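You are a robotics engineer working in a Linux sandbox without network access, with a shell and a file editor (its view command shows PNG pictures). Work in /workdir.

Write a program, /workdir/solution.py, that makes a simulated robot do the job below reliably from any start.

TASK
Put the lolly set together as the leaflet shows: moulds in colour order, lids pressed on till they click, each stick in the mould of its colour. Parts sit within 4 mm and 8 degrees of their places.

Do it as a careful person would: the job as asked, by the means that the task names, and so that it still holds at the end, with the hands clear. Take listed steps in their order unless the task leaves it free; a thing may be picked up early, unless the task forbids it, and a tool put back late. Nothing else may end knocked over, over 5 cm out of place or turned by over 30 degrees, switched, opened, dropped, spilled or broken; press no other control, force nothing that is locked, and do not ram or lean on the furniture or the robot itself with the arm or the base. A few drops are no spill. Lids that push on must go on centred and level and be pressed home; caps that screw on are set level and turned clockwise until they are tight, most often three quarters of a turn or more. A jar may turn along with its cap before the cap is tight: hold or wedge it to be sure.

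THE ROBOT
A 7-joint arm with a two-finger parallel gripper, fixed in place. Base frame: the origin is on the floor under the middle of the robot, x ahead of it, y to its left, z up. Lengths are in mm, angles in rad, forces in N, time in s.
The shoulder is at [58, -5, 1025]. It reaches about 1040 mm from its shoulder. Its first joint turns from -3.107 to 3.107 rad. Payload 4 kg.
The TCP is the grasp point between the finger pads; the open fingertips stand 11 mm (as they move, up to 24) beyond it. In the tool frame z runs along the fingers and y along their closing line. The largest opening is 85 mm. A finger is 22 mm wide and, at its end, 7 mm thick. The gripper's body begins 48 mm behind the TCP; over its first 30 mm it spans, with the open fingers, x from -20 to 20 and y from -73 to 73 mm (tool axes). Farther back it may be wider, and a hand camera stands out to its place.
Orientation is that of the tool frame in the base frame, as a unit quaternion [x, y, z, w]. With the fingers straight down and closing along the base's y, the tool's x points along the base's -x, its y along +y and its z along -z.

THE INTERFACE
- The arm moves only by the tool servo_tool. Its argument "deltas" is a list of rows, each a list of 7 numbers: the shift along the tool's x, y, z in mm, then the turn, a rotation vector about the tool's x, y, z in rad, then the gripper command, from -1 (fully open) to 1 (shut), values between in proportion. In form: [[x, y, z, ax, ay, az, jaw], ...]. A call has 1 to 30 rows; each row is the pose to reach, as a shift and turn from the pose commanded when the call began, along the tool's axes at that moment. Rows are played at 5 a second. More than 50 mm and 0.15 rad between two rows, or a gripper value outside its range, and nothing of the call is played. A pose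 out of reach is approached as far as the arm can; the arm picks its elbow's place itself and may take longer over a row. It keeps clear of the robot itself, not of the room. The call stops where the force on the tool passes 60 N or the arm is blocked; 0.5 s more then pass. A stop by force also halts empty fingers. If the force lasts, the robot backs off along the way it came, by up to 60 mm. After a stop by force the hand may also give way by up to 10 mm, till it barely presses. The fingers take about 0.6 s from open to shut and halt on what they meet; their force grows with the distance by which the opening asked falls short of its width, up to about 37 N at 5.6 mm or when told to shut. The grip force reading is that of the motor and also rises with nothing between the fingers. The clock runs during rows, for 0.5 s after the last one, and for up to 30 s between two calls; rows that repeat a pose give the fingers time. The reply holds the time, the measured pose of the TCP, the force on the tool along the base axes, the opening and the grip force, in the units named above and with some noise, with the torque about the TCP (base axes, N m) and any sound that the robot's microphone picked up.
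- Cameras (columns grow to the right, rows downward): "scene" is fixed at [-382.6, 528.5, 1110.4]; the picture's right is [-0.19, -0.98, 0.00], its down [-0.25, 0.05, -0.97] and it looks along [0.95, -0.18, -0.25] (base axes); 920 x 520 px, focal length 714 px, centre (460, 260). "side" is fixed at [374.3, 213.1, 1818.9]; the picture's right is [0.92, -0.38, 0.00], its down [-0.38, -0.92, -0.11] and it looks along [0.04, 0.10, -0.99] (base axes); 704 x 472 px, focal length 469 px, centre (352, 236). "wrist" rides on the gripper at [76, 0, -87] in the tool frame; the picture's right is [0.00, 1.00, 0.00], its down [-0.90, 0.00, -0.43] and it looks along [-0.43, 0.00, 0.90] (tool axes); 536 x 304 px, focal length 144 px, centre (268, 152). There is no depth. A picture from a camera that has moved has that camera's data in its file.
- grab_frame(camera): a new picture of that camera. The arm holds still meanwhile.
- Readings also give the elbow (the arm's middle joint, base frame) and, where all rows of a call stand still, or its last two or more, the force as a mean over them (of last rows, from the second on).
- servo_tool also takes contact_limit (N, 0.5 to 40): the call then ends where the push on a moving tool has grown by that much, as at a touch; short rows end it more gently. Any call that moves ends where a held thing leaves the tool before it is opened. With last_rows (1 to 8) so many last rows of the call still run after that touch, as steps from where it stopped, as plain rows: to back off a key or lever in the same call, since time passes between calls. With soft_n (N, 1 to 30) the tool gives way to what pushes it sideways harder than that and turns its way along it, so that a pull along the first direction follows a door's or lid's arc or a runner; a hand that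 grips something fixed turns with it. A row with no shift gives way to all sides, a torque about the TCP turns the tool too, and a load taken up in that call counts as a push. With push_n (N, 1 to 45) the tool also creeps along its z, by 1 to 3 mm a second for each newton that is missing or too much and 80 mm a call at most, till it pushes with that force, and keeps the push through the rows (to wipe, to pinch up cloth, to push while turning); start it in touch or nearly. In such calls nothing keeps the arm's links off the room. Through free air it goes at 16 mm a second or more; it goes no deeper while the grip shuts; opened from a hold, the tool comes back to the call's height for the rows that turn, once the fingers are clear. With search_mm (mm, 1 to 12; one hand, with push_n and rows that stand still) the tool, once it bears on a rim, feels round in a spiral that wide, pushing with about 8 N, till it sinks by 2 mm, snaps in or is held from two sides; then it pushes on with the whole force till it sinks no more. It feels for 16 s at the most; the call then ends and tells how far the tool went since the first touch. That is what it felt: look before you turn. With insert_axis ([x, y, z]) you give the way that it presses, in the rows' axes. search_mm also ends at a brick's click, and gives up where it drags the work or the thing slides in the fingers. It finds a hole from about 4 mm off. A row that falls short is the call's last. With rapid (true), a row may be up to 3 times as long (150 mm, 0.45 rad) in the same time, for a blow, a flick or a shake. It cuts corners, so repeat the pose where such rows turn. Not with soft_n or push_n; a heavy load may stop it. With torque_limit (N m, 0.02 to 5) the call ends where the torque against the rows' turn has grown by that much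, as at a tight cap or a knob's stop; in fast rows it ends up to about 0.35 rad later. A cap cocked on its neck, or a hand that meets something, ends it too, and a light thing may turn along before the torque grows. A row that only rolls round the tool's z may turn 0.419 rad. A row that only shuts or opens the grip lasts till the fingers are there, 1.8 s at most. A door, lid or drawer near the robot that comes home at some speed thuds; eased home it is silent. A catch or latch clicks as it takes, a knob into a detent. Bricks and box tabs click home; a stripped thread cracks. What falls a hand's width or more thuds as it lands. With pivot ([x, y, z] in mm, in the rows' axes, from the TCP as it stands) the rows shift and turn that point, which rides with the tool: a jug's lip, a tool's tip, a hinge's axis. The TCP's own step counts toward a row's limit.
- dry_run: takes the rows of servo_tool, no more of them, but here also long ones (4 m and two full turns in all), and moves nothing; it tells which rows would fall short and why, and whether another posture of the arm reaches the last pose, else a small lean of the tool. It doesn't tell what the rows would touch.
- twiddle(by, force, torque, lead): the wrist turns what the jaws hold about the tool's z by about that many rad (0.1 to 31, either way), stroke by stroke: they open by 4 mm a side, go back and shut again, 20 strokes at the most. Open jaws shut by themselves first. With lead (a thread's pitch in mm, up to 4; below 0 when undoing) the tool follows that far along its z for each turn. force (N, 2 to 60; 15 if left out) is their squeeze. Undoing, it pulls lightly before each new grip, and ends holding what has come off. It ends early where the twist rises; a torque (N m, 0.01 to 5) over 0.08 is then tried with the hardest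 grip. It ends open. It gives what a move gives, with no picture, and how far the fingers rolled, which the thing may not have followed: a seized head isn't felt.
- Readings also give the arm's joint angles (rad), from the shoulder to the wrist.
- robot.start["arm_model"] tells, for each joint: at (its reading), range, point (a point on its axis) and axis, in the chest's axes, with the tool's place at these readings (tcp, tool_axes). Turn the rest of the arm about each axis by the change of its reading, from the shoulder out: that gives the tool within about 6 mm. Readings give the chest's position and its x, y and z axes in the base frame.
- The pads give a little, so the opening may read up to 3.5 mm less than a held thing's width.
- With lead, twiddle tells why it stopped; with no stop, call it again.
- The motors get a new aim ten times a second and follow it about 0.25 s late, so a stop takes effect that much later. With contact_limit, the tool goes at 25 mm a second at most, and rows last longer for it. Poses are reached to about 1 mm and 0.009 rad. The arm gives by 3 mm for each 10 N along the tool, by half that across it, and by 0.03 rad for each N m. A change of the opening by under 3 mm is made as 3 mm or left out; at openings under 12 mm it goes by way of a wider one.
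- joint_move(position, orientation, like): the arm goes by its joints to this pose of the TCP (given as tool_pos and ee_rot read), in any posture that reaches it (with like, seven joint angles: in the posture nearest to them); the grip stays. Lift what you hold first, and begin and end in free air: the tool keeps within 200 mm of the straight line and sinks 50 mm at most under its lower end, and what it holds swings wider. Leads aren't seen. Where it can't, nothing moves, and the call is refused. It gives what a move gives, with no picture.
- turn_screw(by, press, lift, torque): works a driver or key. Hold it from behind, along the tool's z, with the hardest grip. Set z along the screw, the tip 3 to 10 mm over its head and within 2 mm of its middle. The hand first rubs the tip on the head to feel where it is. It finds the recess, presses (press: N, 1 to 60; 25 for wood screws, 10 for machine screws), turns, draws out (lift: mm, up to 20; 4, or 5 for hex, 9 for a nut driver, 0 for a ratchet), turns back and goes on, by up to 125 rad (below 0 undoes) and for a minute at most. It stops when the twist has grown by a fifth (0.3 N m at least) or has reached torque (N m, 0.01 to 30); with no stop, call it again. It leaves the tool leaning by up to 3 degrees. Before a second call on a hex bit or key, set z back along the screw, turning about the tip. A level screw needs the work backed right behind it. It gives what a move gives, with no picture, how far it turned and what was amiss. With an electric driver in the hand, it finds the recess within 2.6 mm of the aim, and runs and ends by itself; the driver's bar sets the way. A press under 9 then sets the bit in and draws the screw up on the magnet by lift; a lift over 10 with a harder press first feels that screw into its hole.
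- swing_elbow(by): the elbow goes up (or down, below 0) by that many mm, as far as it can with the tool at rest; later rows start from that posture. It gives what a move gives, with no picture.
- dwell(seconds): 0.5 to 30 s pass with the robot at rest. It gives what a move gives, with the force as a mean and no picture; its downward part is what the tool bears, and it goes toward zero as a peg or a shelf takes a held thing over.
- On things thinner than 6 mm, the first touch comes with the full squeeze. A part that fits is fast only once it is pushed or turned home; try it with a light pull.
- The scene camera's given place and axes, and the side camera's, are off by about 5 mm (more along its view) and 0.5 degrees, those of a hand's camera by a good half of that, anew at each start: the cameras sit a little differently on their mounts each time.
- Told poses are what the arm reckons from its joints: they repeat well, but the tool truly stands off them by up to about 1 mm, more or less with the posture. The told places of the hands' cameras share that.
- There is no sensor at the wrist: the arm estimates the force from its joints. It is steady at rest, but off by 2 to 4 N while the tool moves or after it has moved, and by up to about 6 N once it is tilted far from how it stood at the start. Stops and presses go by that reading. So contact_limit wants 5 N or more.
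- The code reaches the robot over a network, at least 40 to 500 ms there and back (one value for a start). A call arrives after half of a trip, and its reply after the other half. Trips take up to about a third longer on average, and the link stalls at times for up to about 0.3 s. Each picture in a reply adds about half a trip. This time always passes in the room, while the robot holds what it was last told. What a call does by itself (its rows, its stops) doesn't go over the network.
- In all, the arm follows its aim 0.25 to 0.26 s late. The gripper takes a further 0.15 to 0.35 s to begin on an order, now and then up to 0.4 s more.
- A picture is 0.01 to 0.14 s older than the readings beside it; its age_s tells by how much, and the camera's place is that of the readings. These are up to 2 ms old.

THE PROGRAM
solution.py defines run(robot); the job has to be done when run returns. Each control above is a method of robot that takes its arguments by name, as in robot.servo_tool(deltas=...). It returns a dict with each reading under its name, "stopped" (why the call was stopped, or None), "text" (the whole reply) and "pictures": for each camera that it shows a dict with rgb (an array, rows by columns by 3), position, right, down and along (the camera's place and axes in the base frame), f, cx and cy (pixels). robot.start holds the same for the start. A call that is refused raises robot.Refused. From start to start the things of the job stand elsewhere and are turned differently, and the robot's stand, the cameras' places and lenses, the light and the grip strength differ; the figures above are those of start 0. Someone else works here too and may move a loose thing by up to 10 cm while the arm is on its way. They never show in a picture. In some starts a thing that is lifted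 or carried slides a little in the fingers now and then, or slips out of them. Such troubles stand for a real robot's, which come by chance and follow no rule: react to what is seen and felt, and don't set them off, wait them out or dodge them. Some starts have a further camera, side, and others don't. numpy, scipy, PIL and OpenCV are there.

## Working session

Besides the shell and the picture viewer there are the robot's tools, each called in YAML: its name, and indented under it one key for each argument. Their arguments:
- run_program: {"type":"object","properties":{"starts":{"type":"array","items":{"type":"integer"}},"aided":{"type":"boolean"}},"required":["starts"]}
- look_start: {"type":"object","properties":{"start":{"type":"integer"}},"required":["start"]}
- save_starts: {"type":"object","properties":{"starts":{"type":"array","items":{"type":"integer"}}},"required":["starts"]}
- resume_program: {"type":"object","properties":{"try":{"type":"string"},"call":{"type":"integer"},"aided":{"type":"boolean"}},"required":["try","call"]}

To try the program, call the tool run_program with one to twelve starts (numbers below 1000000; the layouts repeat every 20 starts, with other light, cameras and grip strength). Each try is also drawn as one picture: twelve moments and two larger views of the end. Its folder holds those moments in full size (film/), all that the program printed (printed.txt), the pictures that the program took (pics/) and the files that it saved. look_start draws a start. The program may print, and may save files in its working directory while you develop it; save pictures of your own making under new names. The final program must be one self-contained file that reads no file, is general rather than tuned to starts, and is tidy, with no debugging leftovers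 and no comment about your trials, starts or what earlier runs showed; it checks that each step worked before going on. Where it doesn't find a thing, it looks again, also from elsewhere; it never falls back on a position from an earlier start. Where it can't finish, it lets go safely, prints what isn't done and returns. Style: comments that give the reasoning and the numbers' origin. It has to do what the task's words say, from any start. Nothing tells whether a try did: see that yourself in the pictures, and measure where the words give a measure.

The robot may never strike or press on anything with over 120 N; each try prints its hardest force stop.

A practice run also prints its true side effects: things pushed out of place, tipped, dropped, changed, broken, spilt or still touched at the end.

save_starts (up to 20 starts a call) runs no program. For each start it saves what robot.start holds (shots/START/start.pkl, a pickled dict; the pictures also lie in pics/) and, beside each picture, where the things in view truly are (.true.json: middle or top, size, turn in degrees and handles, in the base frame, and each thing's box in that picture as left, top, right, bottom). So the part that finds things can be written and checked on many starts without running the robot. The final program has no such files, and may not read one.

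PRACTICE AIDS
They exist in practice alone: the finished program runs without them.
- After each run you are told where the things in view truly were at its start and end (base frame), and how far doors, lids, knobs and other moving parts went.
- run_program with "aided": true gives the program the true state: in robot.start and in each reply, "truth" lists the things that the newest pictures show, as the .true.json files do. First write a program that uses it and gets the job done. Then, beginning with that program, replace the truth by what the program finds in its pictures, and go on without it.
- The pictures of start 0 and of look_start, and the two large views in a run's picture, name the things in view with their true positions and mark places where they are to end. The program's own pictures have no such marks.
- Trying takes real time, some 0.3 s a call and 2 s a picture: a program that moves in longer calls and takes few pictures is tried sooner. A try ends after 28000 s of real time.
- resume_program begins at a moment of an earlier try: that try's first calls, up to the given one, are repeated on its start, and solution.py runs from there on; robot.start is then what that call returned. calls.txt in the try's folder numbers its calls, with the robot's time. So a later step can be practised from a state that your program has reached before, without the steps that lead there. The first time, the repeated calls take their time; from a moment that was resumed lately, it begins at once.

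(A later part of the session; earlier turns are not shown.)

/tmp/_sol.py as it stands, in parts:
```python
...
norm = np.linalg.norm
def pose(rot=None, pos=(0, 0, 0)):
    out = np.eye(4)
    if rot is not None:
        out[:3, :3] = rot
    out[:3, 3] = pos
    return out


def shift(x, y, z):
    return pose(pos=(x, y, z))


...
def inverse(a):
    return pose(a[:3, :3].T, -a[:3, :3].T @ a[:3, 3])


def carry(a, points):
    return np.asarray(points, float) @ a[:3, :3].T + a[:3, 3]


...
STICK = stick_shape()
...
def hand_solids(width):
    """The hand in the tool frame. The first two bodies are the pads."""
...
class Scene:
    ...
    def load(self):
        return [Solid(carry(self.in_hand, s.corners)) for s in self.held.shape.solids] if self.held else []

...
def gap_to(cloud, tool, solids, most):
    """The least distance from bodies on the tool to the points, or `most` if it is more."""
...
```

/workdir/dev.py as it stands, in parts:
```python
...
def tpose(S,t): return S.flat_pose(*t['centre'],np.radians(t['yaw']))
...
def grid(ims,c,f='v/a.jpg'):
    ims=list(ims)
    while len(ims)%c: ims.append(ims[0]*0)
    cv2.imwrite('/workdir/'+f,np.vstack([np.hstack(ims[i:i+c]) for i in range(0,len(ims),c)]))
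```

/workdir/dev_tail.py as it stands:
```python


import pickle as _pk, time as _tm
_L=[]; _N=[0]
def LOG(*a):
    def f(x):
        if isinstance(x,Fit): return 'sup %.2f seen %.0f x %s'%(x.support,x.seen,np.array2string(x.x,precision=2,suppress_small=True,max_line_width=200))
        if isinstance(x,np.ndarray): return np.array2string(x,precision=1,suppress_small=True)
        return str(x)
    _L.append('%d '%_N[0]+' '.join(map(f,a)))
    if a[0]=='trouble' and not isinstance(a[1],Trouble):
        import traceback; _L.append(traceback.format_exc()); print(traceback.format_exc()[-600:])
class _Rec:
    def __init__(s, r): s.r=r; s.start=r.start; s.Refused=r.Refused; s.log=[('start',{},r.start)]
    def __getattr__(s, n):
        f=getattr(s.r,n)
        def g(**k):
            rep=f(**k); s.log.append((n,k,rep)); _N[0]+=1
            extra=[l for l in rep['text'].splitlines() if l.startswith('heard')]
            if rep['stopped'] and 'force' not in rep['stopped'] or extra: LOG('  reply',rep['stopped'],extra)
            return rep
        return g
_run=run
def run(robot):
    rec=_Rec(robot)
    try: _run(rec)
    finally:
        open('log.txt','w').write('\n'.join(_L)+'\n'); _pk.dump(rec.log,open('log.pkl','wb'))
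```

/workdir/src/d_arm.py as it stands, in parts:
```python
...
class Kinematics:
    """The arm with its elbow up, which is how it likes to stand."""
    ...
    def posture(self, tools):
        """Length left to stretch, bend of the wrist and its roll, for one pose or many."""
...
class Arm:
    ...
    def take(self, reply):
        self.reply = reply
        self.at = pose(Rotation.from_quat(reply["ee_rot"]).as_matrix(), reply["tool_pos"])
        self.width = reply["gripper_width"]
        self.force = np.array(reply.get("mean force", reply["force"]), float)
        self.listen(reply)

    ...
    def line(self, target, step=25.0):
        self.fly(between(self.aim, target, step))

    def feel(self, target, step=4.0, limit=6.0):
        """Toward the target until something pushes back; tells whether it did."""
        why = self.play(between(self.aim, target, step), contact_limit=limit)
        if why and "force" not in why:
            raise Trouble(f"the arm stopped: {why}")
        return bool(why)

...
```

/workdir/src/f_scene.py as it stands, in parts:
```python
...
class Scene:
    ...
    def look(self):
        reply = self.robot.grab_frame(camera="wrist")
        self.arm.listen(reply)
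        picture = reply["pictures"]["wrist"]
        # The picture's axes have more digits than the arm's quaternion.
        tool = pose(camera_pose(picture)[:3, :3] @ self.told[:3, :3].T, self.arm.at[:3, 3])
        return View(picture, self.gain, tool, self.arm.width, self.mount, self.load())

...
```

```bash
cd /workdir && cat src/*.py dev_tail.py | diff - solution.py | head -3; echo ---10; grep -n -E 'insert|press|reply|trouble|drag' runs/014_start10/log.txt | head -16 | cut -c1-220; echo ---4; grep -E 'insert|press|reply|trouble|drag' runs/014_start4/log.txt | head -90 | cut -c1-170
```

```text
---10
44:52 insert red mould (0, 0) -0.6 [-0.4  0.1  3.8] 0.0
52:68 insert orange mould (0, 0) -0.3 [-0.8  0.3  2.1] 0.0
57:80   reply stopped in row 5: the held thing left the tool; the commanded pose is now the measured one []
58:80 trouble the arm stopped on its way: stopped in row 5: the held thing left the tool; the commanded pose is now the measured one
104:121 insert yellow mould (0, 0) -1.8 [-1.5 -1.3 -1. ] 56.0
112:138 insert yellow mould (0, 0) -0.5 [ 1.3 -0.4  1.2] 0.0
114:143 trouble the arm stopped on its way: out of reach
115:146 trouble the arm stopped on its way: out of reach
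116:149 trouble the arm stopped on its way: out of reach
117:152 trouble the arm stopped on its way: out of reach
118:155 trouble the arm stopped on its way: out of reach
119:158 trouble the arm stopped on its way: out of reach
141:180 trouble the arm stopped on its way: out of reach
142:183 trouble the arm stopped on its way: out of reach
164:205 trouble the arm stopped on its way: out of reach
165:208 trouble the arm stopped on its way: out of reach
---4
45 insert red mould (0, 0) 0.1 [-1.5  0.8  4.5] 0.0
61 insert orange mould (0, 0) 0.6 [0.4 0.5 3.1] 0.0
73   reply stopped in row 5: the held thing left the tool; the commanded pose is now the measured one []
73 trouble the arm stopped on its way: stopped in row 5: the held thing left the tool; the commanded pose is now the measured one
113 insert yellow mould (0, 0) 6.6 [-1.6 -0.1  0.3] 4.0
118 insert yellow mould (0, 0) 5.8 [0.2 1.5 1.1] 4.0
123 insert yellow mould (0.7, 0) 7.0 [-0.1  0.  -0.1] 5.0
128 insert yellow mould (-0.7, 0) 3.8 [-0.7  2.9  2.3] 6.0
133 insert yellow mould (0, 0.8) 4.6 [-0.4  1.3  3. ] 6.0
138 insert yellow mould (0, -0.8) 4.5 [-0.9 -0.4  0.9] 7.0
143 insert yellow mould (1.3, 0) 7.1 [-0.5  0.7  0.5] 7.0
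148 insert yellow mould (-1.3, 0) 1.8 [-0.1  1.7  7.7] 8.0
167 insert yellow mould (0, 0) 11.4 [-1.7  0.6  0.6] 74.0
172 insert yellow mould (0, 0) 11.9 [-1.9  1.1  1. ] 75.0
177 insert yellow mould (0.7, 0) 11.2 [-3.3  2.3  1.9] 74.0
182 insert yellow mould (-0.7, 0) 11.3 [-3.1  0.7  2.8] 74.0
187 insert yellow mould (0, 0.8) 13.9 [-3.8  0.1  1.9] 74.0
194 insert yellow mould (0, -0.8) 0.4 [-3.4 -0.1  4.8] 74.0
210 insert yellow mould (0, 0) 0.8 [-2.   0.5  4.5] 0.0
226 insert green mould (0, 0) -0.6 [-1.9  0.8  3.4] 0.0
242 insert blue mould (0, 0) -0.2 [-1.5  0.6  4.8] 0.0
260 insert lid (0, 0) -0.3 [-1.6  1.   4.9] 0.0
261   reply stopped in row 5: the force on the tool changed by as much as was asked; the commanded pose now lies on the row's line, as far along as the tool got ['heard: 
261 press 14 [-1.6 -0.4  1.8] -0.0 heard: snap
274   reply stopped in row 12: the held thing left the tool; the commanded pose is now the measured one ['heard: thud']
274 trouble the arm stopped on its way: stopped in row 12: the held thing left the tool; the commanded pose is now the measured one
275   reply None ['heard: thud, thud']
319 insert lid (0, 0) 0.1 [-1.3  0.8  1.7] 0.0
320 press 14 [-0.1  1.5  0.9] 0.2 
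322   reply stopped in row 7: the force on the tool changed by as much as was asked; the commanded pose now lies on the row's line, as far along as the tool got ['heard: 
322 press 24 [-0.8  0.1  2.5] 1.3 heard: snap
342 insert lid (0, 0) 0.1 [-2.1  1.6  5. ] 0.0
343   reply stopped in row 6: the force on the tool changed by as much as was asked; the commanded pose now lies on the row's line, as far along as the tool got ['heard: 
343 press 14 [-2.2  0.8  1.8] -0.1 heard: snap
353 drag lid [-45.9 110.9   0. ] [-4.9 -0.3  6.9] -0.8
354 dragged [-43.7 107.2   0.2] [ 2.2 -4.8  5.5]
356 after drag lid 1 sup 0.85 seen 73 x [-1.36  1.84  0.1  -0.01  0.01  0.18]
364 trouble the fingers met something above the lid
413 trouble the lid is not where it was
447 drag lid [-56.6  56.6   0. ] [-3.2 -0.2  7.5] -0.5
448 dragged [-56.3  56.6  -5.1] [-0.3 -1.5  1.5]
450 after drag lid 1 sup 0.01 seen 65 x [-11.11   2.59  -0.01  -0.    -0.     0.05]
450 trouble the lid did not follow the fingertips
487 trouble the lid can't be taken
521 trouble the fingertips did not land on the lid
555 drag lid [-56.6  56.6   0. ] [-4.3 -1.5  8.3] -1.1
556 dragged [-56.6  57.1  -5. ] [-1.3 -1.1  2.5]
558 after drag lid 1 sup 0.01 seen 99 x [-1.18  1.41 -0.02 -0.   -0.   -0.07]
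558 trouble the lid did not follow the fingertips
595 trouble the lid can't be taken
622 drag lid [-56.6  56.6   0. ] [-3.6 -1.5  7. ] -1.3
623 dragged [-56.9  56.2  -4.6] [-2.4 -1.4  1.5]
625 after drag lid 1 sup 0.02 seen 55 x [-9.02 -2.77  0.06  0.   -0.   -0.09]
625 trouble the lid did not follow the fingertips
662 trouble the lid can't be taken
698 trouble the fingers missed the lid
724 drag lid [-56.6  56.6   0. ] [-5.6 -2.   8.6] -1.2
725 dragged [-55.9  56.3  -4.9] [-1.4 -1.7  1.7]
727 after drag lid 1 sup 0.02 seen 57 x [ 3.21  3.65  0.07 -0.    0.   -0.09]
727 trouble the lid did not follow the fingertips
759 trouble the lid is not where it was
791 trouble the lid is not where it was
833 insert lid (0, 0) -0.0 [-1.5 -0.2  4.2] 4.0
834 press 14 [-1.8 -0.9  2.9] -1.5 
836   reply stopped in row 9: the force on the tool changed by as much as was asked; the commanded pose now lies on the row's line, as far along as the tool got ['heard: 
836 press 24 [-1.9 -0.5  1.6] -0.5 heard: snap
854 insert red stick (0, 0) 43.9 [-1.8 -1.3  0.7] 11.0
859 insert red stick (0, 0) 44.1 [-2.1 -1.7  1.2] 11.0
866 insert red stick (0.7, 0) 39.9 [ 0.  -1.4  2.6] 18.0
871 insert red stick (-0.7, 0) 39.7 [-1.2 -1.5  1.6] 18.0
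876 insert red stick (0, 0.8) 39.8 [-0.6 -2.8  2.9] 18.0
881 insert red stick (0, -0.8) 39.8 [-0.7 -0.4  0.4] 18.0
886 insert red stick (1.3, 0) 39.7 [-2.1 -0.9  0.9] 18.0
891 insert red stick (-1.3, 0) 39.5 [-1.  -1.5  2.3] 18.0
896 insert red stick (0, 0) 39.7 [-0.1 -2.2  2.1] 18.0
897 trouble the red stick does not go in
929 insert red stick (0, 0) 13.9 [-2.1 -0.3  1.6] 17.0
934 insert red stick (0, 0) 13.6 [-1.2 -1.5  1.8] 17.0
939 insert red stick (0.7, 0) 14.0 [-2.8 -1.   2. ] 17.0
944 insert red stick (-0.7, 0) 13.7 [-3.1 -1.2  3.2] 17.0
949 insert red stick (0, 0.8) 13.5 [-2.1 -0.6  0.9] 17.0
954 insert red stick (0, -0.8) 13.5 [-1.7 -1.   2. ] 17.0
959 insert red stick (1.3, 0) 13.8 [-2.6 -0.7 -0.1] 17.0
964 insert red stick (-1.3, 0) 13.6 [-2.8 -1.7  2.2] 17.0
969 insert red stick (0, 0) 13.4 [-2.  -0.5  1. ] 17.0
970 trouble the red stick does not go in
1004 insert red stick (0, 0) -1.5 [-1.2 -1.5  1.6] 1.0
1007 trouble the red stick does not sit as it should
1043 trouble the fingers met something above the red stick
1047 trouble the arm stopped on its way: out of reach
```

```bash
cd /workdir && echo ---19; grep -E 'trouble|drag' runs/014_start19/log.txt | head -40 | cut -c1-170; echo ---17; grep -E 'insert|press|trouble|drag' runs/014_start17/log.txt | cut -c1-150
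```

```text
---19
231 drag lid [-30.6  73.9   0. ] [1.1 1.1 7.1] 2.1
232 dragged [-29.8  73.6  -4.7] [ 0.  -0.4 -0.2]
234 after drag lid 1 sup 0.02 seen 37 x [-6.14 -0.7   0.02 -0.   -0.   -0.27]
234 trouble the lid did not follow the fingertips
268 drag lid [-30.6  73.9   0. ] [-2.6  2.4  5.4] 1.2
269 dragged [-30.5  73.7  -4.7] [ 1.9 -0.6  0.1]
271 after drag lid 1 sup 0.02 seen 36 x [-2.06  2.79 -0.05  0.    0.   -0.01]
271 trouble the lid did not follow the fingertips
305 drag lid [-30.6  73.9   0. ] [-1.8 -0.2  5.5] 3.5
306 dragged [-31.3  73.9  -4.9] [-1.3  1.9 -0.6]
308 after drag lid 1 sup 0.00 seen 53 x [0. 0. 0. 0. 0. 0.]
308 trouble the lid did not follow the fingertips
342 drag lid [-30.6  73.9   0. ] [0.1 0.5 3.9] 3.2
343 dragged [-30.4  74.8  -4.5] [ 1.  -0.9  0.7]
345 after drag lid 1 sup 0.00 seen 41 x [0. 0. 0. 0. 0. 0.]
345 trouble the lid did not follow the fingertips
379 drag lid [-30.6  73.9   0. ] [-2.4 -0.4  6.1] -0.8
380 dragged [-29.8  74.4  -4.5] [ 0.7 -0.3 -1. ]
382 after drag lid 1 sup 0.01 seen 66 x [-5.08 -2.92  0.05  0.   -0.   -0.31]
382 trouble the lid did not follow the fingertips
416 drag lid [-38.3  92.4   0. ] [-3.   0.3  6. ] -1.0
417 dragged [-37.9  92.2  -4.5] [1.3 1.8 0.1]
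419 after drag lid 1 sup 0.33 seen 60 x [-1.8   7.11 -0.02  0.    0.    0.14]
419 trouble the lid did not follow the fingertips
454 drag lid [-38.3  92.4   0. ] [-2.8  0.4  6.5] -0.6
455 dragged [-38.6  92.6  -5.7] [-0.1  1.7  0.2]
457 after drag lid 1 sup 0.33 seen 61 x [-1.86  7.83 -0.08 -0.    0.    0.12]
457 trouble the lid did not follow the fingertips
490 trouble the fingertips did not land on the lid
515 trouble the fingertips did not land on the lid
541 drag lid [-99.  99.   0.] [-2.8 -1.4  5.3] -1.3
542 dragged [-99.3  99.7  -5.5] [ 1.6 -0.4 -0.1]
544 after drag lid 1 sup 0.04 seen 96 x [-11.51 -10.34   0.41  -0.    -0.    -0.09]
544 trouble the lid did not follow the fingertips
596 drag lid [-84.9  84.9   0. ] [-2.9 -0.7  6.2] 0.7
597 dragged [-82.6  74.9  -5.6] [  3.2 -11.9   1.3]
599 after drag lid 1 sup 0.00 seen 44 x [-0.01 -0.01  0.    0.    0.    0.  ]
599 trouble the lid did not follow the fingertips
652 trouble the fingers met something above the lid
687 trouble the fingers met something above the lid
---17
58 insert red mould (0, 0) -1.0 [-0.7 -1.4  1.1] 1.0
73 insert orange mould (0, 0) 0.0 [0.6 0.4 3.8] 0.0
90 insert yellow mould (0, 0) 1.3 [0.8 0.6 2.5] 20.0
107 insert yellow mould (0, 0) 0.4 [-1.3  0.6  0.8] 33.0
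122 insert green mould (0, 0) 0.4 [1.1 1.2 5. ] 0.0
138 insert blue mould (0, 0) 0.4 [-0.7 -1.8  1.1] 0.0
155 insert lid (0, 0) -0.5 [ 0.6 -0.2  1.5] 0.0
156 press 14 [-1.3 -0.1  0.5] -0.2 
158 press 24 [-0.6 -1.1  1.3] 1.2 heard: snap
178 insert lid (0, 0) -0.7 [ 0.7 -1.   3.7] 0.0
179 press 14 [0.8 0.8 2.1] -1.1 
181 press 24 [ 0.7 -1.8  0.9] -1.1 
189 press 25 [-0.1 -0.7  1.5] 1.1 heard: snap
205 insert lid (0, 0) 7.4 [-1.   0.1  1.5] 3.0
212 insert lid (0, 0) -0.2 [ 0.9 -0.8  4. ] 3.0
213 press 14 [-0.7 -0.3  2.7] -1.3 
215 press 24 [-0.3 -0.9  2.4] -1.5 
223 press 25 [ 1.2 -0.8 -0.7] 0.9 heard: snap
239 insert lid (0, 0) 0.4 [-0.6  1.5  2.3] 17.0
240 press 14 [ 1.7 -1.5 -0.4] 0.9 heard: snap
258 insert lid (0, 0) 0.2 [ 0.  -0.2  2.2] 24.0
259 press 14 [ 0.5  0.2 -0.2] 0.1 heard: snap
275 insert red stick (0, 0) -0.5 [ 0.4 -0.7  4.3] 0.0
291 insert orange stick (0, 0) -1.1 [1.2 0.6 0. ] 0.0
306 insert yellow stick (0, 0) -0.8 [0.6 0.2 3.5] 0.0
326 insert green stick (0, 0) 36.0 [ 3.5 -1.2  2.1] 17.0
331 insert green stick (0, 0) 36.0 [ 0.6 -1.3  0.7] 17.0
336 insert green stick (0.7, 0) 36.1 [0.8 0.4 0.6] 17.0
341 insert green stick (-0.7, 0) 36.0 [ 0.8 -1.4  2.2] 17.0
346 insert green stick (0, 0.8) 35.4 [0.2 1.2 0.4] 17.0
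351 insert green stick (0, -0.8) 35.8 [1.8 1.8 1. ] 17.0
356 insert green stick (1.3, 0) 35.7 [ 2.2 -2.7  2. ] 16.0
361 insert green stick (-1.3, 0) 37.1 [-0.7  0.   1.3] 17.0
366 insert green stick (0, 0) 36.9 [ 1.7 -0.7  0.5] 16.0
367 trouble the green stick does not go in
391 insert green stick (0, 0) -1.1 [1.4 0.9 1.9] 16.0
394 trouble the green stick does not sit as it should
435 insert green stick (0, 0) -1.0 [ 1.5 -0.4  1.2] 58.0
451 insert green stick (0, 0) -0.2 [ 2.3 -0.9  2.3] 0.0
466 insert blue stick (0, 0) -0.7 [-0.3  0.8  3.3] 1.0
```

View /workdir/runs/014_start4/film.png

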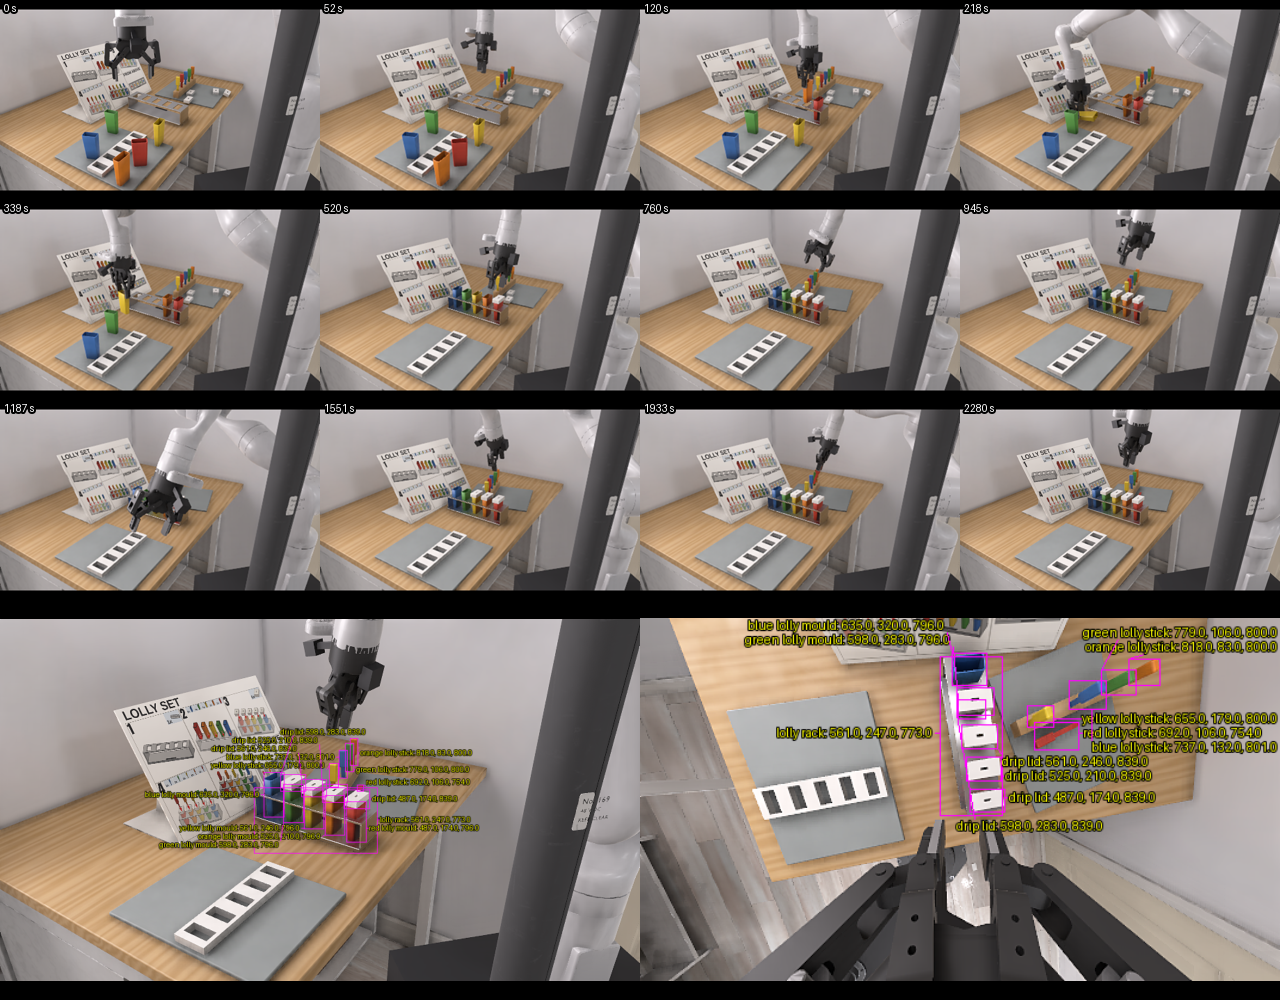

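```bash
cd /workdir && cat > cl.py <<'E'
"""cl.py run a b : list calls a..b with pose, joints and changes in truth"""
import sys,pickle,numpy as np
from scipy.spatial.transform import Rotation as R
np.set_printoptions(precision=1,suppress=True,linewidth=200)
L=pickle.load(open(f'runs/{sys.argv[1]}/log.pkl','rb')); a,b=int(sys.argv[2]),int(sys.argv[3]); pat=sys.argv[4] if len(sys.argv)>4 else ''
seen=set(); key=lambda t:(t['name'],tuple(round(c) for c in t['centre']),round(t['yaw']),round(t['tilt']))
old=[]
for i,(n,k,r) in enumerate(L[:b+1]):
    new=[]
    for t in r.get('truth') or []:
        kk=key(t)
        if not any(o[0]==kk[0] and np.abs(np.subtract(o[1],kk[1])).max()<2 and abs(o[2]-kk[2])<2 and abs(o[3]-kk[3])<2 for o in old[-400:]): new.append(kk); old.append(kk)
    if i<a: continue
    s=''
    if 'tool_pos' in r and n!='grab_frame':
        M=R.from_quat(r['ee_rot']).as_matrix()
        s=f"{np.array(r['tool_pos'])} z{M[:,2].round(2).tolist()} w{r['gripper_width']:.0f} F{np.array(r['force']).round()}"+(f" J{np.array(r['joint angles'])}" if 'j' in sys.argv[5:] else '')
    print(i,n[:5],len(k.get('deltas',[])) or '',k.get('contact_limit',''),s,(r['stopped'] or '')[:45] if 'stopped' in r else '',' '.join(f"\n      {x}" for x in new if pat in x[0]))
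E
python cl.py 014_start4 268 277; python cl.py 014_start4 348 366
```

```text
268 grab_     
269 servo 3  [ 683.4 -150.9  793.7] z[0.03, 0.04, -1.0] w71 F[-2.  1.  2.]  
270 servo 2 7 [ 683.8 -150.9  786.3] z[0.03, 0.04, -1.0] w71 F[-1.  0.  1.]  
271 servo 4 7 [ 683.8 -151.1  765.6] z[0.03, 0.04, -1.0] w71 F[-2.  1.  0.]  
272 servo 1  [ 683.8 -151.   766. ] z[0.03, 0.04, -1.0] w53 F[-1. -0.  2.]  
273 servo 5  [ 683.7 -150.8  811.6] z[0.03, 0.04, -1.0] w53 F[-1.  2.  0.]  
      ('drip lid', (685, -150, 797), -128, 19)
274 servo 16  [507.3  72.7 884. ] z[-0.15, -0.15, -0.98] w44 F[-0.  1.  0.] stopped in row 12: the held thing left the to 
      ('drip lid', (419, -27, 576), 94, 78)
275 dwell   [507.1  72.7 884.1] z[-0.15, -0.15, -0.98] w44 F[-1.  2.  2.]  
      ('drip lid', (72, -308, 7), 140, 0)
276 servo 2  [507.4  72.9 904.5] z[-0.14, -0.15, -0.98] w44 F[-1.  2.  1.]  
277 servo 12  [ 455.4  213.7 1019.9] z[0.26, 0.14, -0.95] w44 F[-0.  1.  1.]  
348 servo 1  [562.  245.1 899.7] z[0.0, -0.0, -1.0] w0 F[-1.  0. -1.]  
349 servo 17  [866.8  36.7 812.4] z[0.38, -0.22, -0.9] w0 F[-1.  1. -0.]  
350 grab_     
351 servo 3  [866.1  36.1 795.5] z[0.38, -0.21, -0.9] w0 F[ 0. -2.  1.]  
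352 servo 9 6 [866.1  37.2 785.8] z[0.38, -0.21, -0.9] w0 F[-2.  1.  2.] stopped in row 7: the force on the tool chang 
353 servo 2  [866.3  37.3 785.6] z[0.38, -0.22, -0.9] w0 F[-5. -0.  7.]  
354 servo 24 25 [822.6 144.5 785.8] z[0.38, -0.2, -0.9] w0 F[ 2. -5.  6.]  
      ('red lolly stick', (698, 153, 800), -31, 2) 
      ('orange lolly stick', (820, 80, 800), -31, 2) 
      ('yellow lolly stick', (657, 178, 800), -31, 2) 
      ('green lolly stick', (779, 104, 801), -31, 0) 
      ('blue lolly stick', (739, 131, 801), -31, 4) 
      ('drip lid', (822, 138, 755), 57, 0)
355 servo 5  [822.5 144.8 811. ] z[0.38, -0.2, -0.9] w0 F[0. 1. 2.]  
      ('red lolly stick', (696, 154, 800), -31, 2) 
      ('green lolly stick', (779, 105, 800), -31, 2)
356 grab_     
357 servo 6  [822.4 144.9 879.8] z[0.38, -0.2, -0.9] w0 F[-2.  1.  2.]  
358 servo 1  [822.4 144.8 879.7] z[0.38, -0.2, -0.9] w71 F[-2.  1.  2.]  
359 servo 10  [817.3 135.1 816.6] z[0.15, 0.23, -0.96] w71 F[-1.  0.  1.]  
360 grab_     
361 servo 3  [817.7 134.9 799.7] z[0.15, 0.23, -0.96] w71 F[-2.  1.  2.]  
362 servo 2 7 [817.6 134.9 791.8] z[0.15, 0.23, -0.96] w71 F[-1. -1.  1.]  
363 servo 4 7 [818.1 135.4 782.4] z[0.15, 0.23, -0.96] w71 F[-2.  1.  1.] stopped in row 4: the force on the tool chang 
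      ('blue lolly stick', (737, 132, 801), -31, 4)
364 servo 2  [817.9 135.1 783.5] z[0.15, 0.23, -0.96] w71 F[-2. -0.  1.]  
365 dwell   [817.9 135.2 783.5] z[0.15, 0.23, -0.96] w71 F[-2. -0.  1.]  
366 servo 2  [818.  136.2 804.6] z[0.15, 0.23, -0.96] w71 F[-1.  1. -1.]  
```

```bash
cd /workdir && cat > t_d.py <<'E'
import dev,pickle,numpy as np,cv2
from scipy.spatial.transform import Rotation as R
S=dev.load()
L=pickle.load(open('runs/014_start4/log.pkl','rb'))
T=lambda r:S.pose(R.from_quat(r['ee_rot']).as_matrix(),r['tool_pos'])
st=[(t['name'],dev.tpose(S,t)) for t in L[0][2]['truth'] if 'stick' in t['name']]
a,b=T(L[353][2]),T(L[354][2]); print(a.round(2))
for s in np.linspace(0,1,8):
    t=S.shift(*(b-a)[:3,3]*s)@a
    print(round(s,2),[(n[:3],round(float(S.gap_to(S.carry(p,S.STICK.skin),t,S.hand_solids(0),50)),1)) for n,p in st])
print(S.carry(S.inverse(a),[p[:3,3]+[0,0,52] for n,p in st]).round())
print(L[354][2]['text'][:1500])
ims=[cv2.resize(L[i][2]['pictures']['wrist']['rgb'][:,:,::-1],None,fx=2,fy=2,interpolation=cv2.INTER_CUBIC) for i in (350,356)]
dev.grid(ims,1)
E
python t_d.py; python cl.py 014_start4 344 353 stick | cut -c1-150; ls runs/014_start4 runs/014_start4/film
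```

```text
[[  0.68   0.63   0.38 866.3 ]
 [  0.72  -0.65  -0.22  37.3 ]
 [  0.11   0.43  -0.9  785.6 ]
 [  0.     0.     0.     1.  ]]
0.0 [('red', 18.6), ('ora', 16.3), ('yel', 50.0), ('gre', 14.5), ('blu', 10.9)]
0.14 [('red', 23.0), ('ora', 26.1), ('yel', 42.1), ('gre', 21.8), ('blu', 14.0)]
0.29 [('red', 27.2), ('ora', 35.8), ('yel', 33.6), ('gre', 29.2), ('blu', 22.1)]
0.43 [('red', 29.8), ('ora', 45.4), ('yel', 38.0), ('gre', 36.5), ('blu', 31.0)]
0.57 [('red', 32.3), ('ora', 50.0), ('yel', 43.8), ('gre', 43.8), ('blu', 39.9)]
0.71 [('red', 38.9), ('ora', 50.0), ('yel', 46.0), ('gre', 50.0), ('blu', 49.1)]
0.86 [('red', 47.7), ('ora', 50.0), ('yel', 48.6), ('gre', 50.0), ('blu', 50.0)]
1.0 [('red', 50.0), ('ora', 50.0), ('yel', 50.0), ('gre', 50.0), ('blu', 50.0)]
[[ -47.  -76. -116.]
 [ -44.   51.  -55.]
 [ -49. -118. -136.]
 [ -45.   11.  -75.]
 [ -46.  -34.  -96.]]
t: 608.2
tool_pos: [822.6, 144.5, 785.8]
ee_rot: [0.898, 0.382, 0.137, 0.172]
force: [2.2, -4.8, 5.5]
torque: [0.56, 0.29, 0.5]
gripper_width: 0.0
gripper_force: 29.6
joint angles: [0.103, 1.269, -0.703, 0.773, 1.143, 1.098, 0.038]
elbow: [459.0, 34.1, 1154.1]
joints allow a turn about the tool's z of: [3.142, -2.967]
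chest position: [-0.2, -0.3, 1024.8]
chest axes: [[1.0, 0.0, 0.0001], [0.0, 1.0, 0.0001], [-0.0001, -0.0001, 1.0]]
344 servo 2  [562.4 245.6 854.2] z[0.0, -0.0, -1.0] w53 F[-2.  1.  1.]  
345 servo 1  [562.4 245.6 854.1] z[0.0, -0.0, -1.0] w71 F[-2.  1.  1.]  
346 servo 5  [562.  245.1 899.7] z[0.0, -0.0, -1.0] w71 F[-1.  0. -1.]  
347 grab_     
348 servo 1  [562.  245.1 899.7] z[0.0, -0.0, -1.0] w0 F[-1.  0. -1.]  
349 servo 17  [866.8  36.7 812.4] z[0.38, -0.22, -0.9] w0 F[-1.  1. -0.]  
350 grab_     
351 servo 3  [866.1  36.1 795.5] z[0.38, -0.21, -0.9] w0 F[ 0. -2.  1.]  
352 servo 9 6 [866.1  37.2 785.8] z[0.38, -0.21, -0.9] w0 F[-2.  1.  2.] stopped in row 7: the force on the tool chang 
353 servo 2  [866.3  37.3 785.6] z[0.38, -0.22, -0.9] w0 F[-5. -0.  7.]  
runs/014_start4:
calls.txt
film
film.png
log.pkl
log.txt
pics
printed.txt
solution.py

runs/014_start4/film:
00_0s.png
01_52s.png
02_120s.png
03_218s.png
04_339s.png
05_520s.png
06_760s.png
07_945s.png
08_1187s.png
09_1551s.png
10_1933s.png
11_2280s.png
```

View /workdir/v/a.jpg

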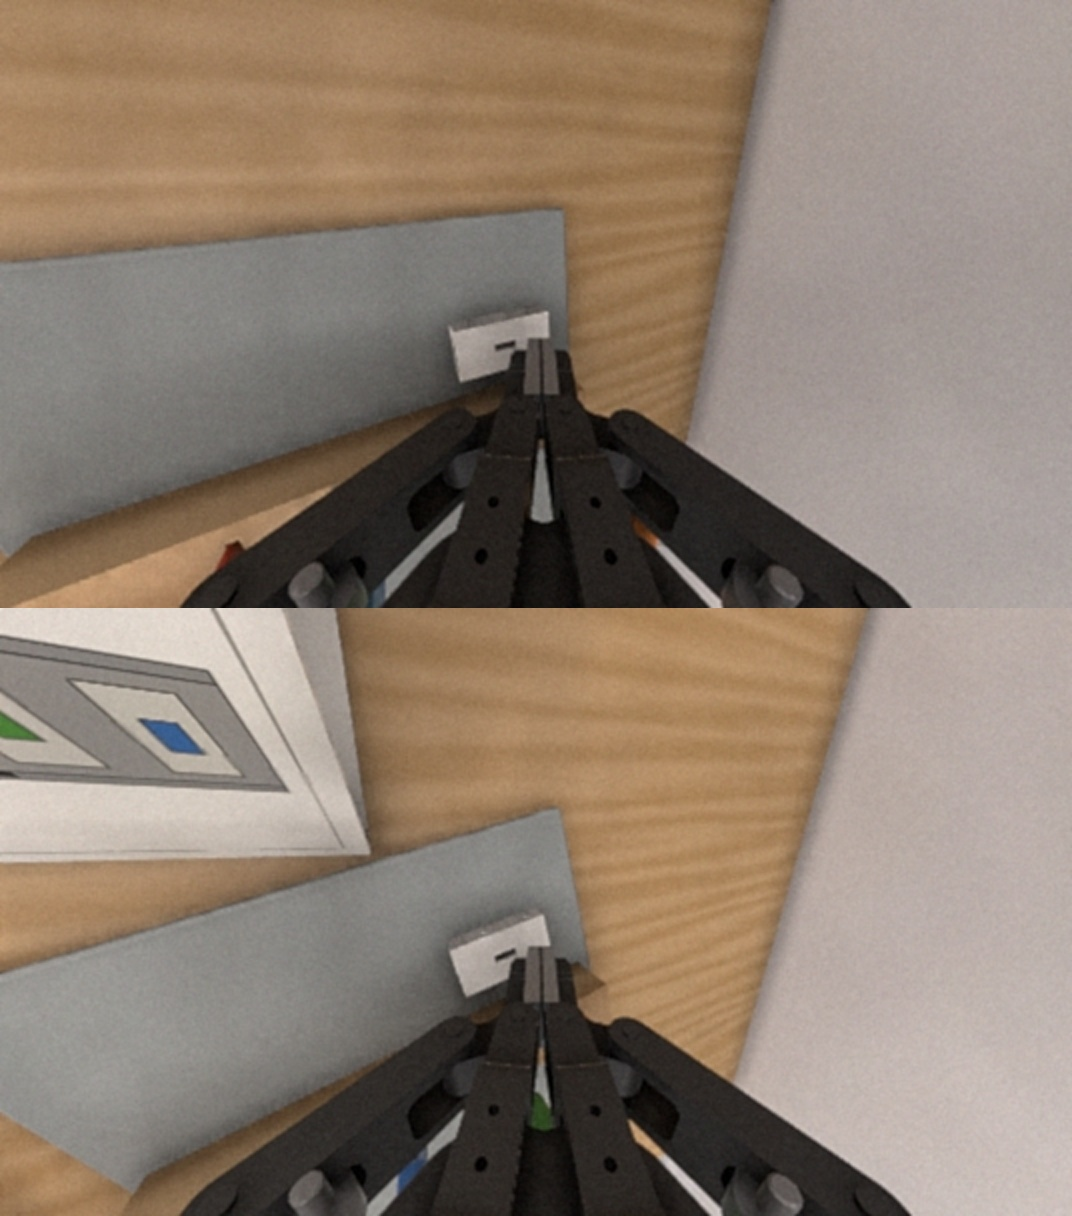

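```bash
cd /workdir && python cl.py 014_start10 104 147 yellow j | grep -v -E 'grab_ +$' | cut -c1-170; python - <<'E'
import pickle
L=pickle.load(open('/workdir/runs/014_start10/log.pkl','rb'))
print(L[143][2]['text'][:900]); print(L[0][2]['arm_model']['range'])
E
python cl.py 014_start4 1040 1048 red j | cut -c1-170
```

```text
105 servo 15  [438.2 448.3 935.9] z[-0.39, -0.02, -0.92] w85 F[-0. -0. -0.] J[ 0.7  1.  -0.3  0.6 -0.   1.8  0.8]  
107 servo 15  [418.7 432.4 935.5] z[0.09, 0.38, -0.92] w85 F[-0. -0.  0.] J[ 0.3  0.6 -0.7  1.7  0.3  0.7  1.9]  
109 servo 1  [418.7 432.4 935.3] z[0.09, 0.38, -0.92] w65 F[-0. -0.  0.] J[ 0.3  0.6 -0.7  1.7  0.3  0.7  1.9]  
110 servo 15  [425.7 432.5 814.8] z[-0.27, 0.44, -0.86] w65 F[-1. -1. -1.] J[ 0.3  0.9 -0.6  1.5 -0.1  0.7  1.5]  
112 servo 3  [426.3 431.4 797.3] z[-0.27, 0.44, -0.86] w65 F[-1. -1. -1.] J[ 0.3  1.  -0.6  1.5 -0.1  0.7  1.5]  
113 servo 2 7 [426.6 431.4 789.7] z[-0.27, 0.44, -0.86] w65 F[-2. -2.  1.] J[ 0.3  1.  -0.6  1.5 -0.1  0.7  1.5]  
114 servo 4 7 [425.1 430.6 768.9] z[-0.26, 0.44, -0.86] w65 F[-0. -3. -1.] J[ 0.3  1.  -0.6  1.5 -0.1  0.7  1.5]  
115 servo 1  [425.1 430.9 769.2] z[-0.26, 0.44, -0.86] w48 F[ 0. -1. -1.] J[ 0.3  1.  -0.6  1.5 -0.1  0.7  1.5]  
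      ('yellow lolly mould', (409, 461, 751), 120, 88)
116 servo 5  [425.9 431.6 814.6] z[-0.26, 0.44, -0.86] w48 F[-1. -1. -2.] J[ 0.3  0.9 -0.6  1.5 -0.1  0.7  1.5]  
      ('yellow lolly mould', (410, 462, 796), 120, 88)
117 servo 25  [431.3 468.9 858.6] z[0.24, 0.67, -0.7] w48 F[-2. -1. -1.] J[ 0.   1.1 -1.2  2.  -1.  -0.5 -0.3]  
      ('yellow lolly mould', (453, 480, 829), -76, 48)
118 servo 12  [433.  485.3 843. ] z[0.42, 0.74, -0.53] w48 F[-1. -2. -1.] J[ 0.   1.6 -1.5  2.1 -0.5 -1.2 -1.4]  
      ('yellow lolly mould', (443, 501, 809), -117, 1)
120 servo 2  [433.1 485.2 836.3] z[0.41, 0.72, -0.56] w48 F[-2. -1. -1.] J[ 0.   1.6 -1.5  2.1 -0.6 -1.2 -1.3]  
      ('yellow lolly mould', (442, 500, 802), -117, 1)
121 servo 4 6 [433.3 484.7 820.6] z[0.41, 0.72, -0.56] w48 F[-2. -1. -1.] J[ 0.   1.6 -1.5  2.1 -0.5 -1.2 -1.3]  
      ('yellow lolly mould', (442, 499, 786), -117, 1)
122 servo 1  [433.2 484.7 820.7] z[0.41, 0.72, -0.56] w65 F[-2. -1. -1.] J[ 0.   1.6 -1.5  2.1 -0.5 -1.2 -1.3]  
123 servo 5  [432.8 485.  866.1] z[0.41, 0.72, -0.56] w65 F[-0. -2. -2.] J[ 0.   1.5 -1.5  2.1 -0.6 -1.2 -1.3]  
125 servo 4  [432.9 484.9 881.1] z[0.41, 0.72, -0.56] w65 F[-2. -1. -2.] J[ 0.   1.5 -1.6  2.1 -0.7 -1.2 -1.3]  
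126 servo 1  [432.8 484.9 880.9] z[0.41, 0.72, -0.56] w65 F[-2. -1. -2.] J[ 0.   1.5 -1.6  2.1 -0.7 -1.2 -1.3]  
127 servo 23  [439.9 495.8 880.8] z[0.07, 0.13, -0.99] w65 F[-1.  0.  0.] J[ 0.4  1.2 -1.4  1.2 -1.9 -1.4  2.1]  
128 servo 6  [440.9 497.7 864.5] z[-0.0, -0.0, -1.0] w65 F[-1. -1.  2.] J[ 0.5  1.3 -1.4  1.  -1.9 -1.6  2.7]  
130 servo 3  [441.8 498.1 849.1] z[-0.0, -0.0, -1.0] w65 F[ 0. -2.  0.] J[ 0.5  1.3 -1.4  1.  -1.9 -1.6  2.7]  
131 servo 2 7 [441.6 498.6 841.9] z[-0.0, -0.0, -1.0] w65 F[-1. -1.  2.] J[ 0.5  1.3 -1.4  1.  -1.9 -1.6  2.7]  
132 servo 4 7 [441.7 498.3 821.2] z[-0.0, -0.0, -1.0] w65 F[ 0. -0.  2.] J[ 0.5  1.3 -1.4  1.  -1.9 -1.6  2.7]  
133 servo 1  [441.7 498.3 821.4] z[-0.0, -0.0, -1.0] w48 F[ 1. -0.  2.] J[ 0.5  1.3 -1.4  1.  -1.9 -1.6  2.7]  
      ('yellow lolly mould', (442, 498, 785), -119, 0)
134 servo 5  [442.  498.7 866.9] z[-0.0, -0.0, -1.0] w48 F[ 0.  0. -1.] J[ 0.5  1.3 -1.4  1.  -1.9 -1.6  2.7]  
      ('yellow lolly mould', (442, 498, 830), -119, 0)
135 servo 12  [470.1 304.8 900.6] z[0.0, 0.0, -1.0] w48 F[-1. -0.  1.] J[ 0.   1.1 -1.5  1.5 -2.  -1.6  2.2]  
      ('yellow lolly mould', (470, 305, 865), -148, 0)
137 servo 2  [469.1 303.7 893.5] z[0.0, 0.0, -1.0] w48 F[-0.  1.  0.] J[ 0.   1.1 -1.5  1.5 -2.  -1.5  2.2]  
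      ('yellow lolly mould', (469, 304, 858), -148, 0)
138 servo 13 6 [469.2 304.7 832.1] z[0.0, 0.0, -1.0] w48 F[ 1. -0.  1.] J[ 0.   1.2 -1.4  1.6 -1.9 -1.4  2.1]  
      ('yellow lolly mould', (469, 305, 796), -149, 0)
139 servo 1  [469.3 304.6 830.8] z[0.0, 0.0, -1.0] w66 F[-1. -1.  0.] J[ 0.   1.2 -1.4  1.6 -1.9 -1.4  2.1]  
140 servo 5  [468.8 304.6 876.1] z[0.0, 0.0, -1.0] w66 F[ 0.  0. -2.] J[ 0.   1.2 -1.5  1.5 -2.  -1.5  2.2]  
142 servo 1  [468.8 304.6 875.8] z[0.0, 0.0, -1.0] w66 F[-0.  0. -1.] J[ 0.   1.2 -1.5  1.5 -2.  -1.5  2.2]  
143 servo 18  [359.6 481.3 882.6] z[-0.0, 0.0, -1.0] w66 F[ 0.  0. -0.] J[ 0.5  1.5 -1.9  1.3 -1.6 -1.9  3.1]  
144 dwell   [359.8 481.2 882.4] z[0.0, 0.0, -1.0] w66 F[-0. -0.  0.] J[ 0.5  1.5 -1.9  1.3 -1.6 -1.9  3.1]  
145 servo 2  [360.1 480.  895.2] z[0.0, 0.0, -1.0] w66 F[-1.  0.  0.] J[ 0.5  1.5 -1.9  1.3 -1.6 -2.   3.1]  
146 servo 17  [358.5 479.8 926. ] z[0.0, 0.0, -1.0] w66 F[-0.  0. -1.] J[ 0.6  1.4 -2.   1.2 -1.5 -2.1  3.1]  
147 dwell   [358.7 479.7 926. ] z[0.0, 0.0, -1.0] w66 F[-0.  0. -1.] J[ 0.6  1.4 -2.   1.2 -1.5 -2.1  3.1]  
t: 289.6
tool_pos: [359.6, 481.3, 882.6]
ee_rot: [0.65, 0.76, 0.001, -0.001]
force: [0.0, 0.3, -0.4]
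torque: [-0.17, 0.07, -0.07]
gripper_width: 65.5
gripper_force: 0.0
joint angles: [0.524, 1.464, -1.913, 1.267, -1.573, -1.927, 3.06]
elbow: [429.0, 197.0, 1076.0]
out of reach, approached as far as the arm can: row 11 (row 11: joint 7 at its end (1 is at the shoulder); short by 5.0 mm and 0.035 rad)
joints allow a turn about the tool's z of: [6.109, 0.0]
chest position: [-0.0, 0.1, 1024.9]
chest axes: [[1.0, 0.0, 0.0], [0.0, 1.0, 0.0], [0.0, 0.0, 1.0]]
[[-3.05433, 3.05433], [-2.19911, 2.19911], [-3.05433, 3.05433], [0.03491, 2.53073], [-3.05433, 3.05433], [-2.04204, 2.04204], [-3.05433, 3.05433]]
1040 servo 3  [641.  110.3 797. ] z[0.78, 0.03, -0.63] w26 F[-1. -2.  1.] J[-2.3 -1.1 -2.2  2.1 -2.7  0.8  1.3]  
1041 servo 2 7 [641.2 111.4 789.3] z[0.78, 0.03, -0.63] w26 F[-2. -3.  0.] J[-2.3 -1.1 -2.2  2.1 -2.7  0.8  1.3]  
1042 servo 4 7 [644.4 116.4 779.5] z[0.78, 0.03, -0.63] w26 F[-2. -4.  0.] J[-2.3 -1.1 -2.3  2.1 -2.8  0.8  1.3] stopped in row 4: the force on the tool chang 
      ('red lolly stick', (692, 106, 754), -12, 90)
1043 servo 2  [644.3 116.1 780.1] z[0.78, 0.03, -0.63] w26 F[-2. -4. -0.] J[-2.3 -1.1 -2.3  2.1 -2.8  0.8  1.3]  
1044 dwell   [644.3 116.1 780.1] z[0.78, 0.03, -0.63] w26 F[-2. -4. -0.] J[-2.3 -1.1 -2.3  2.1 -2.8  0.8  1.3]  
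1045 servo 2  [639.2 107.3 797.3] z[0.78, 0.03, -0.63] w26 F[-3. -6.  0.] J[-2.3 -1.1 -2.2  2.2 -2.7  0.8  1.3]  
1046 servo 30  [ 542.8  163.6 1019.9] z[0.53, 0.08, -0.84] w26 F[-2. -1.  0.] J[-2.6 -0.2 -2.9  1.9 -3.1 -0.5 -0.6]  
1047 servo 21  [ 482.3  199.8 1019.4] z[0.37, 0.1, -0.92] w26 F[-1. -2.  1.] J[-2.6 -0.2 -3.   1.9 -3.1 -0.7 -2.4]  
1048 dwell   [ 482.3  199.8 1019.2] z[0.37, 0.1, -0.92] w26 F[-1. -2.  1.] J[-2.6 -0.2 -3.   1.9 -3.1 -0.7 -2.4]  
```

```bash
cd /workdir && cat > t_j.py <<'E'
import dev,pickle,sys,numpy as np,cv2
from scipy.spatial.transform import Rotation as R
S=dev.load()
ims=[]
for run in sys.argv[1:]:
    L=pickle.load(open(f'runs/{run}/log.pkl','rb')); kin=S.Kinematics(L[0][2])
    rows=[]
    for i,(n,k,r) in enumerate(L):
        if n=='grab_frame' or 'joint angles' not in r: continue
        T=S.pose(R.from_quat(r['ee_rot']).as_matrix(),r['tool_pos']); w=T[:3,3]-kin.hand*T[:3,2]-kin.shoulder; u=w/S.norm(w)
        e=np.array(r['elbow'])-kin.shoulder; e-=u*(e@u); up=S.UP-u*u[2]; up/=S.norm(up)
        sw=np.arctan2(np.cross(up,e)@u,up@e); sl,b,ro=kin.posture(T); J=r['joint angles']
        rows.append([i,sw,J[1],J[2],J[4],J[5],b,J[6]-ro])
    rows=np.array(rows); im=np.full((260,1400,3),255,np.uint8); N=min(len(L),1100)
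    for y in range(-3,4): cv2.line(im,(0,130-40*y),(1400,130-40*y),(200,200,200) if y else (0,0,0))
    for c,col in zip((1,2,4,5,6),((0,0,255),(0,160,0),(255,0,255),(255,0,0),(255,200,0))):
        cv2.polylines(im,[np.c_[rows[:,0]*1400/N,130-40*rows[:,c]].astype(np.int32)],False,col)
    cv2.putText(im,f'{run} N={N} red swivel, green J2, magenta J5, blue J6, cyan model bend',(5,15),0,.5,(0,0,0)); ims.append(im)
    print(run,np.round(L[0][2]['joint angles'],2),'min elbow z',min(r['elbow'][2] for n,k,r in L if 'elbow' in r))
dev.grid(ims,1)
E
python t_j.py 013_start2 013_start3 014_start17 014_start4
```

```text
013_start2 [ 1.39  0.34 -0.07  1.43  0.02  1.37  1.68] min elbow z 1223.0
013_start3 [ 1.27  0.38 -0.    1.55  0.    1.21  1.87] min elbow z 1192.9
014_start17 [ 1.35  0.11 -0.    1.57  0.    1.46  1.79] min elbow z 1104.0
014_start4 [ 1.02  0.3  -0.05  1.54  0.02  1.3   2.07] min elbow z 1057.9
```

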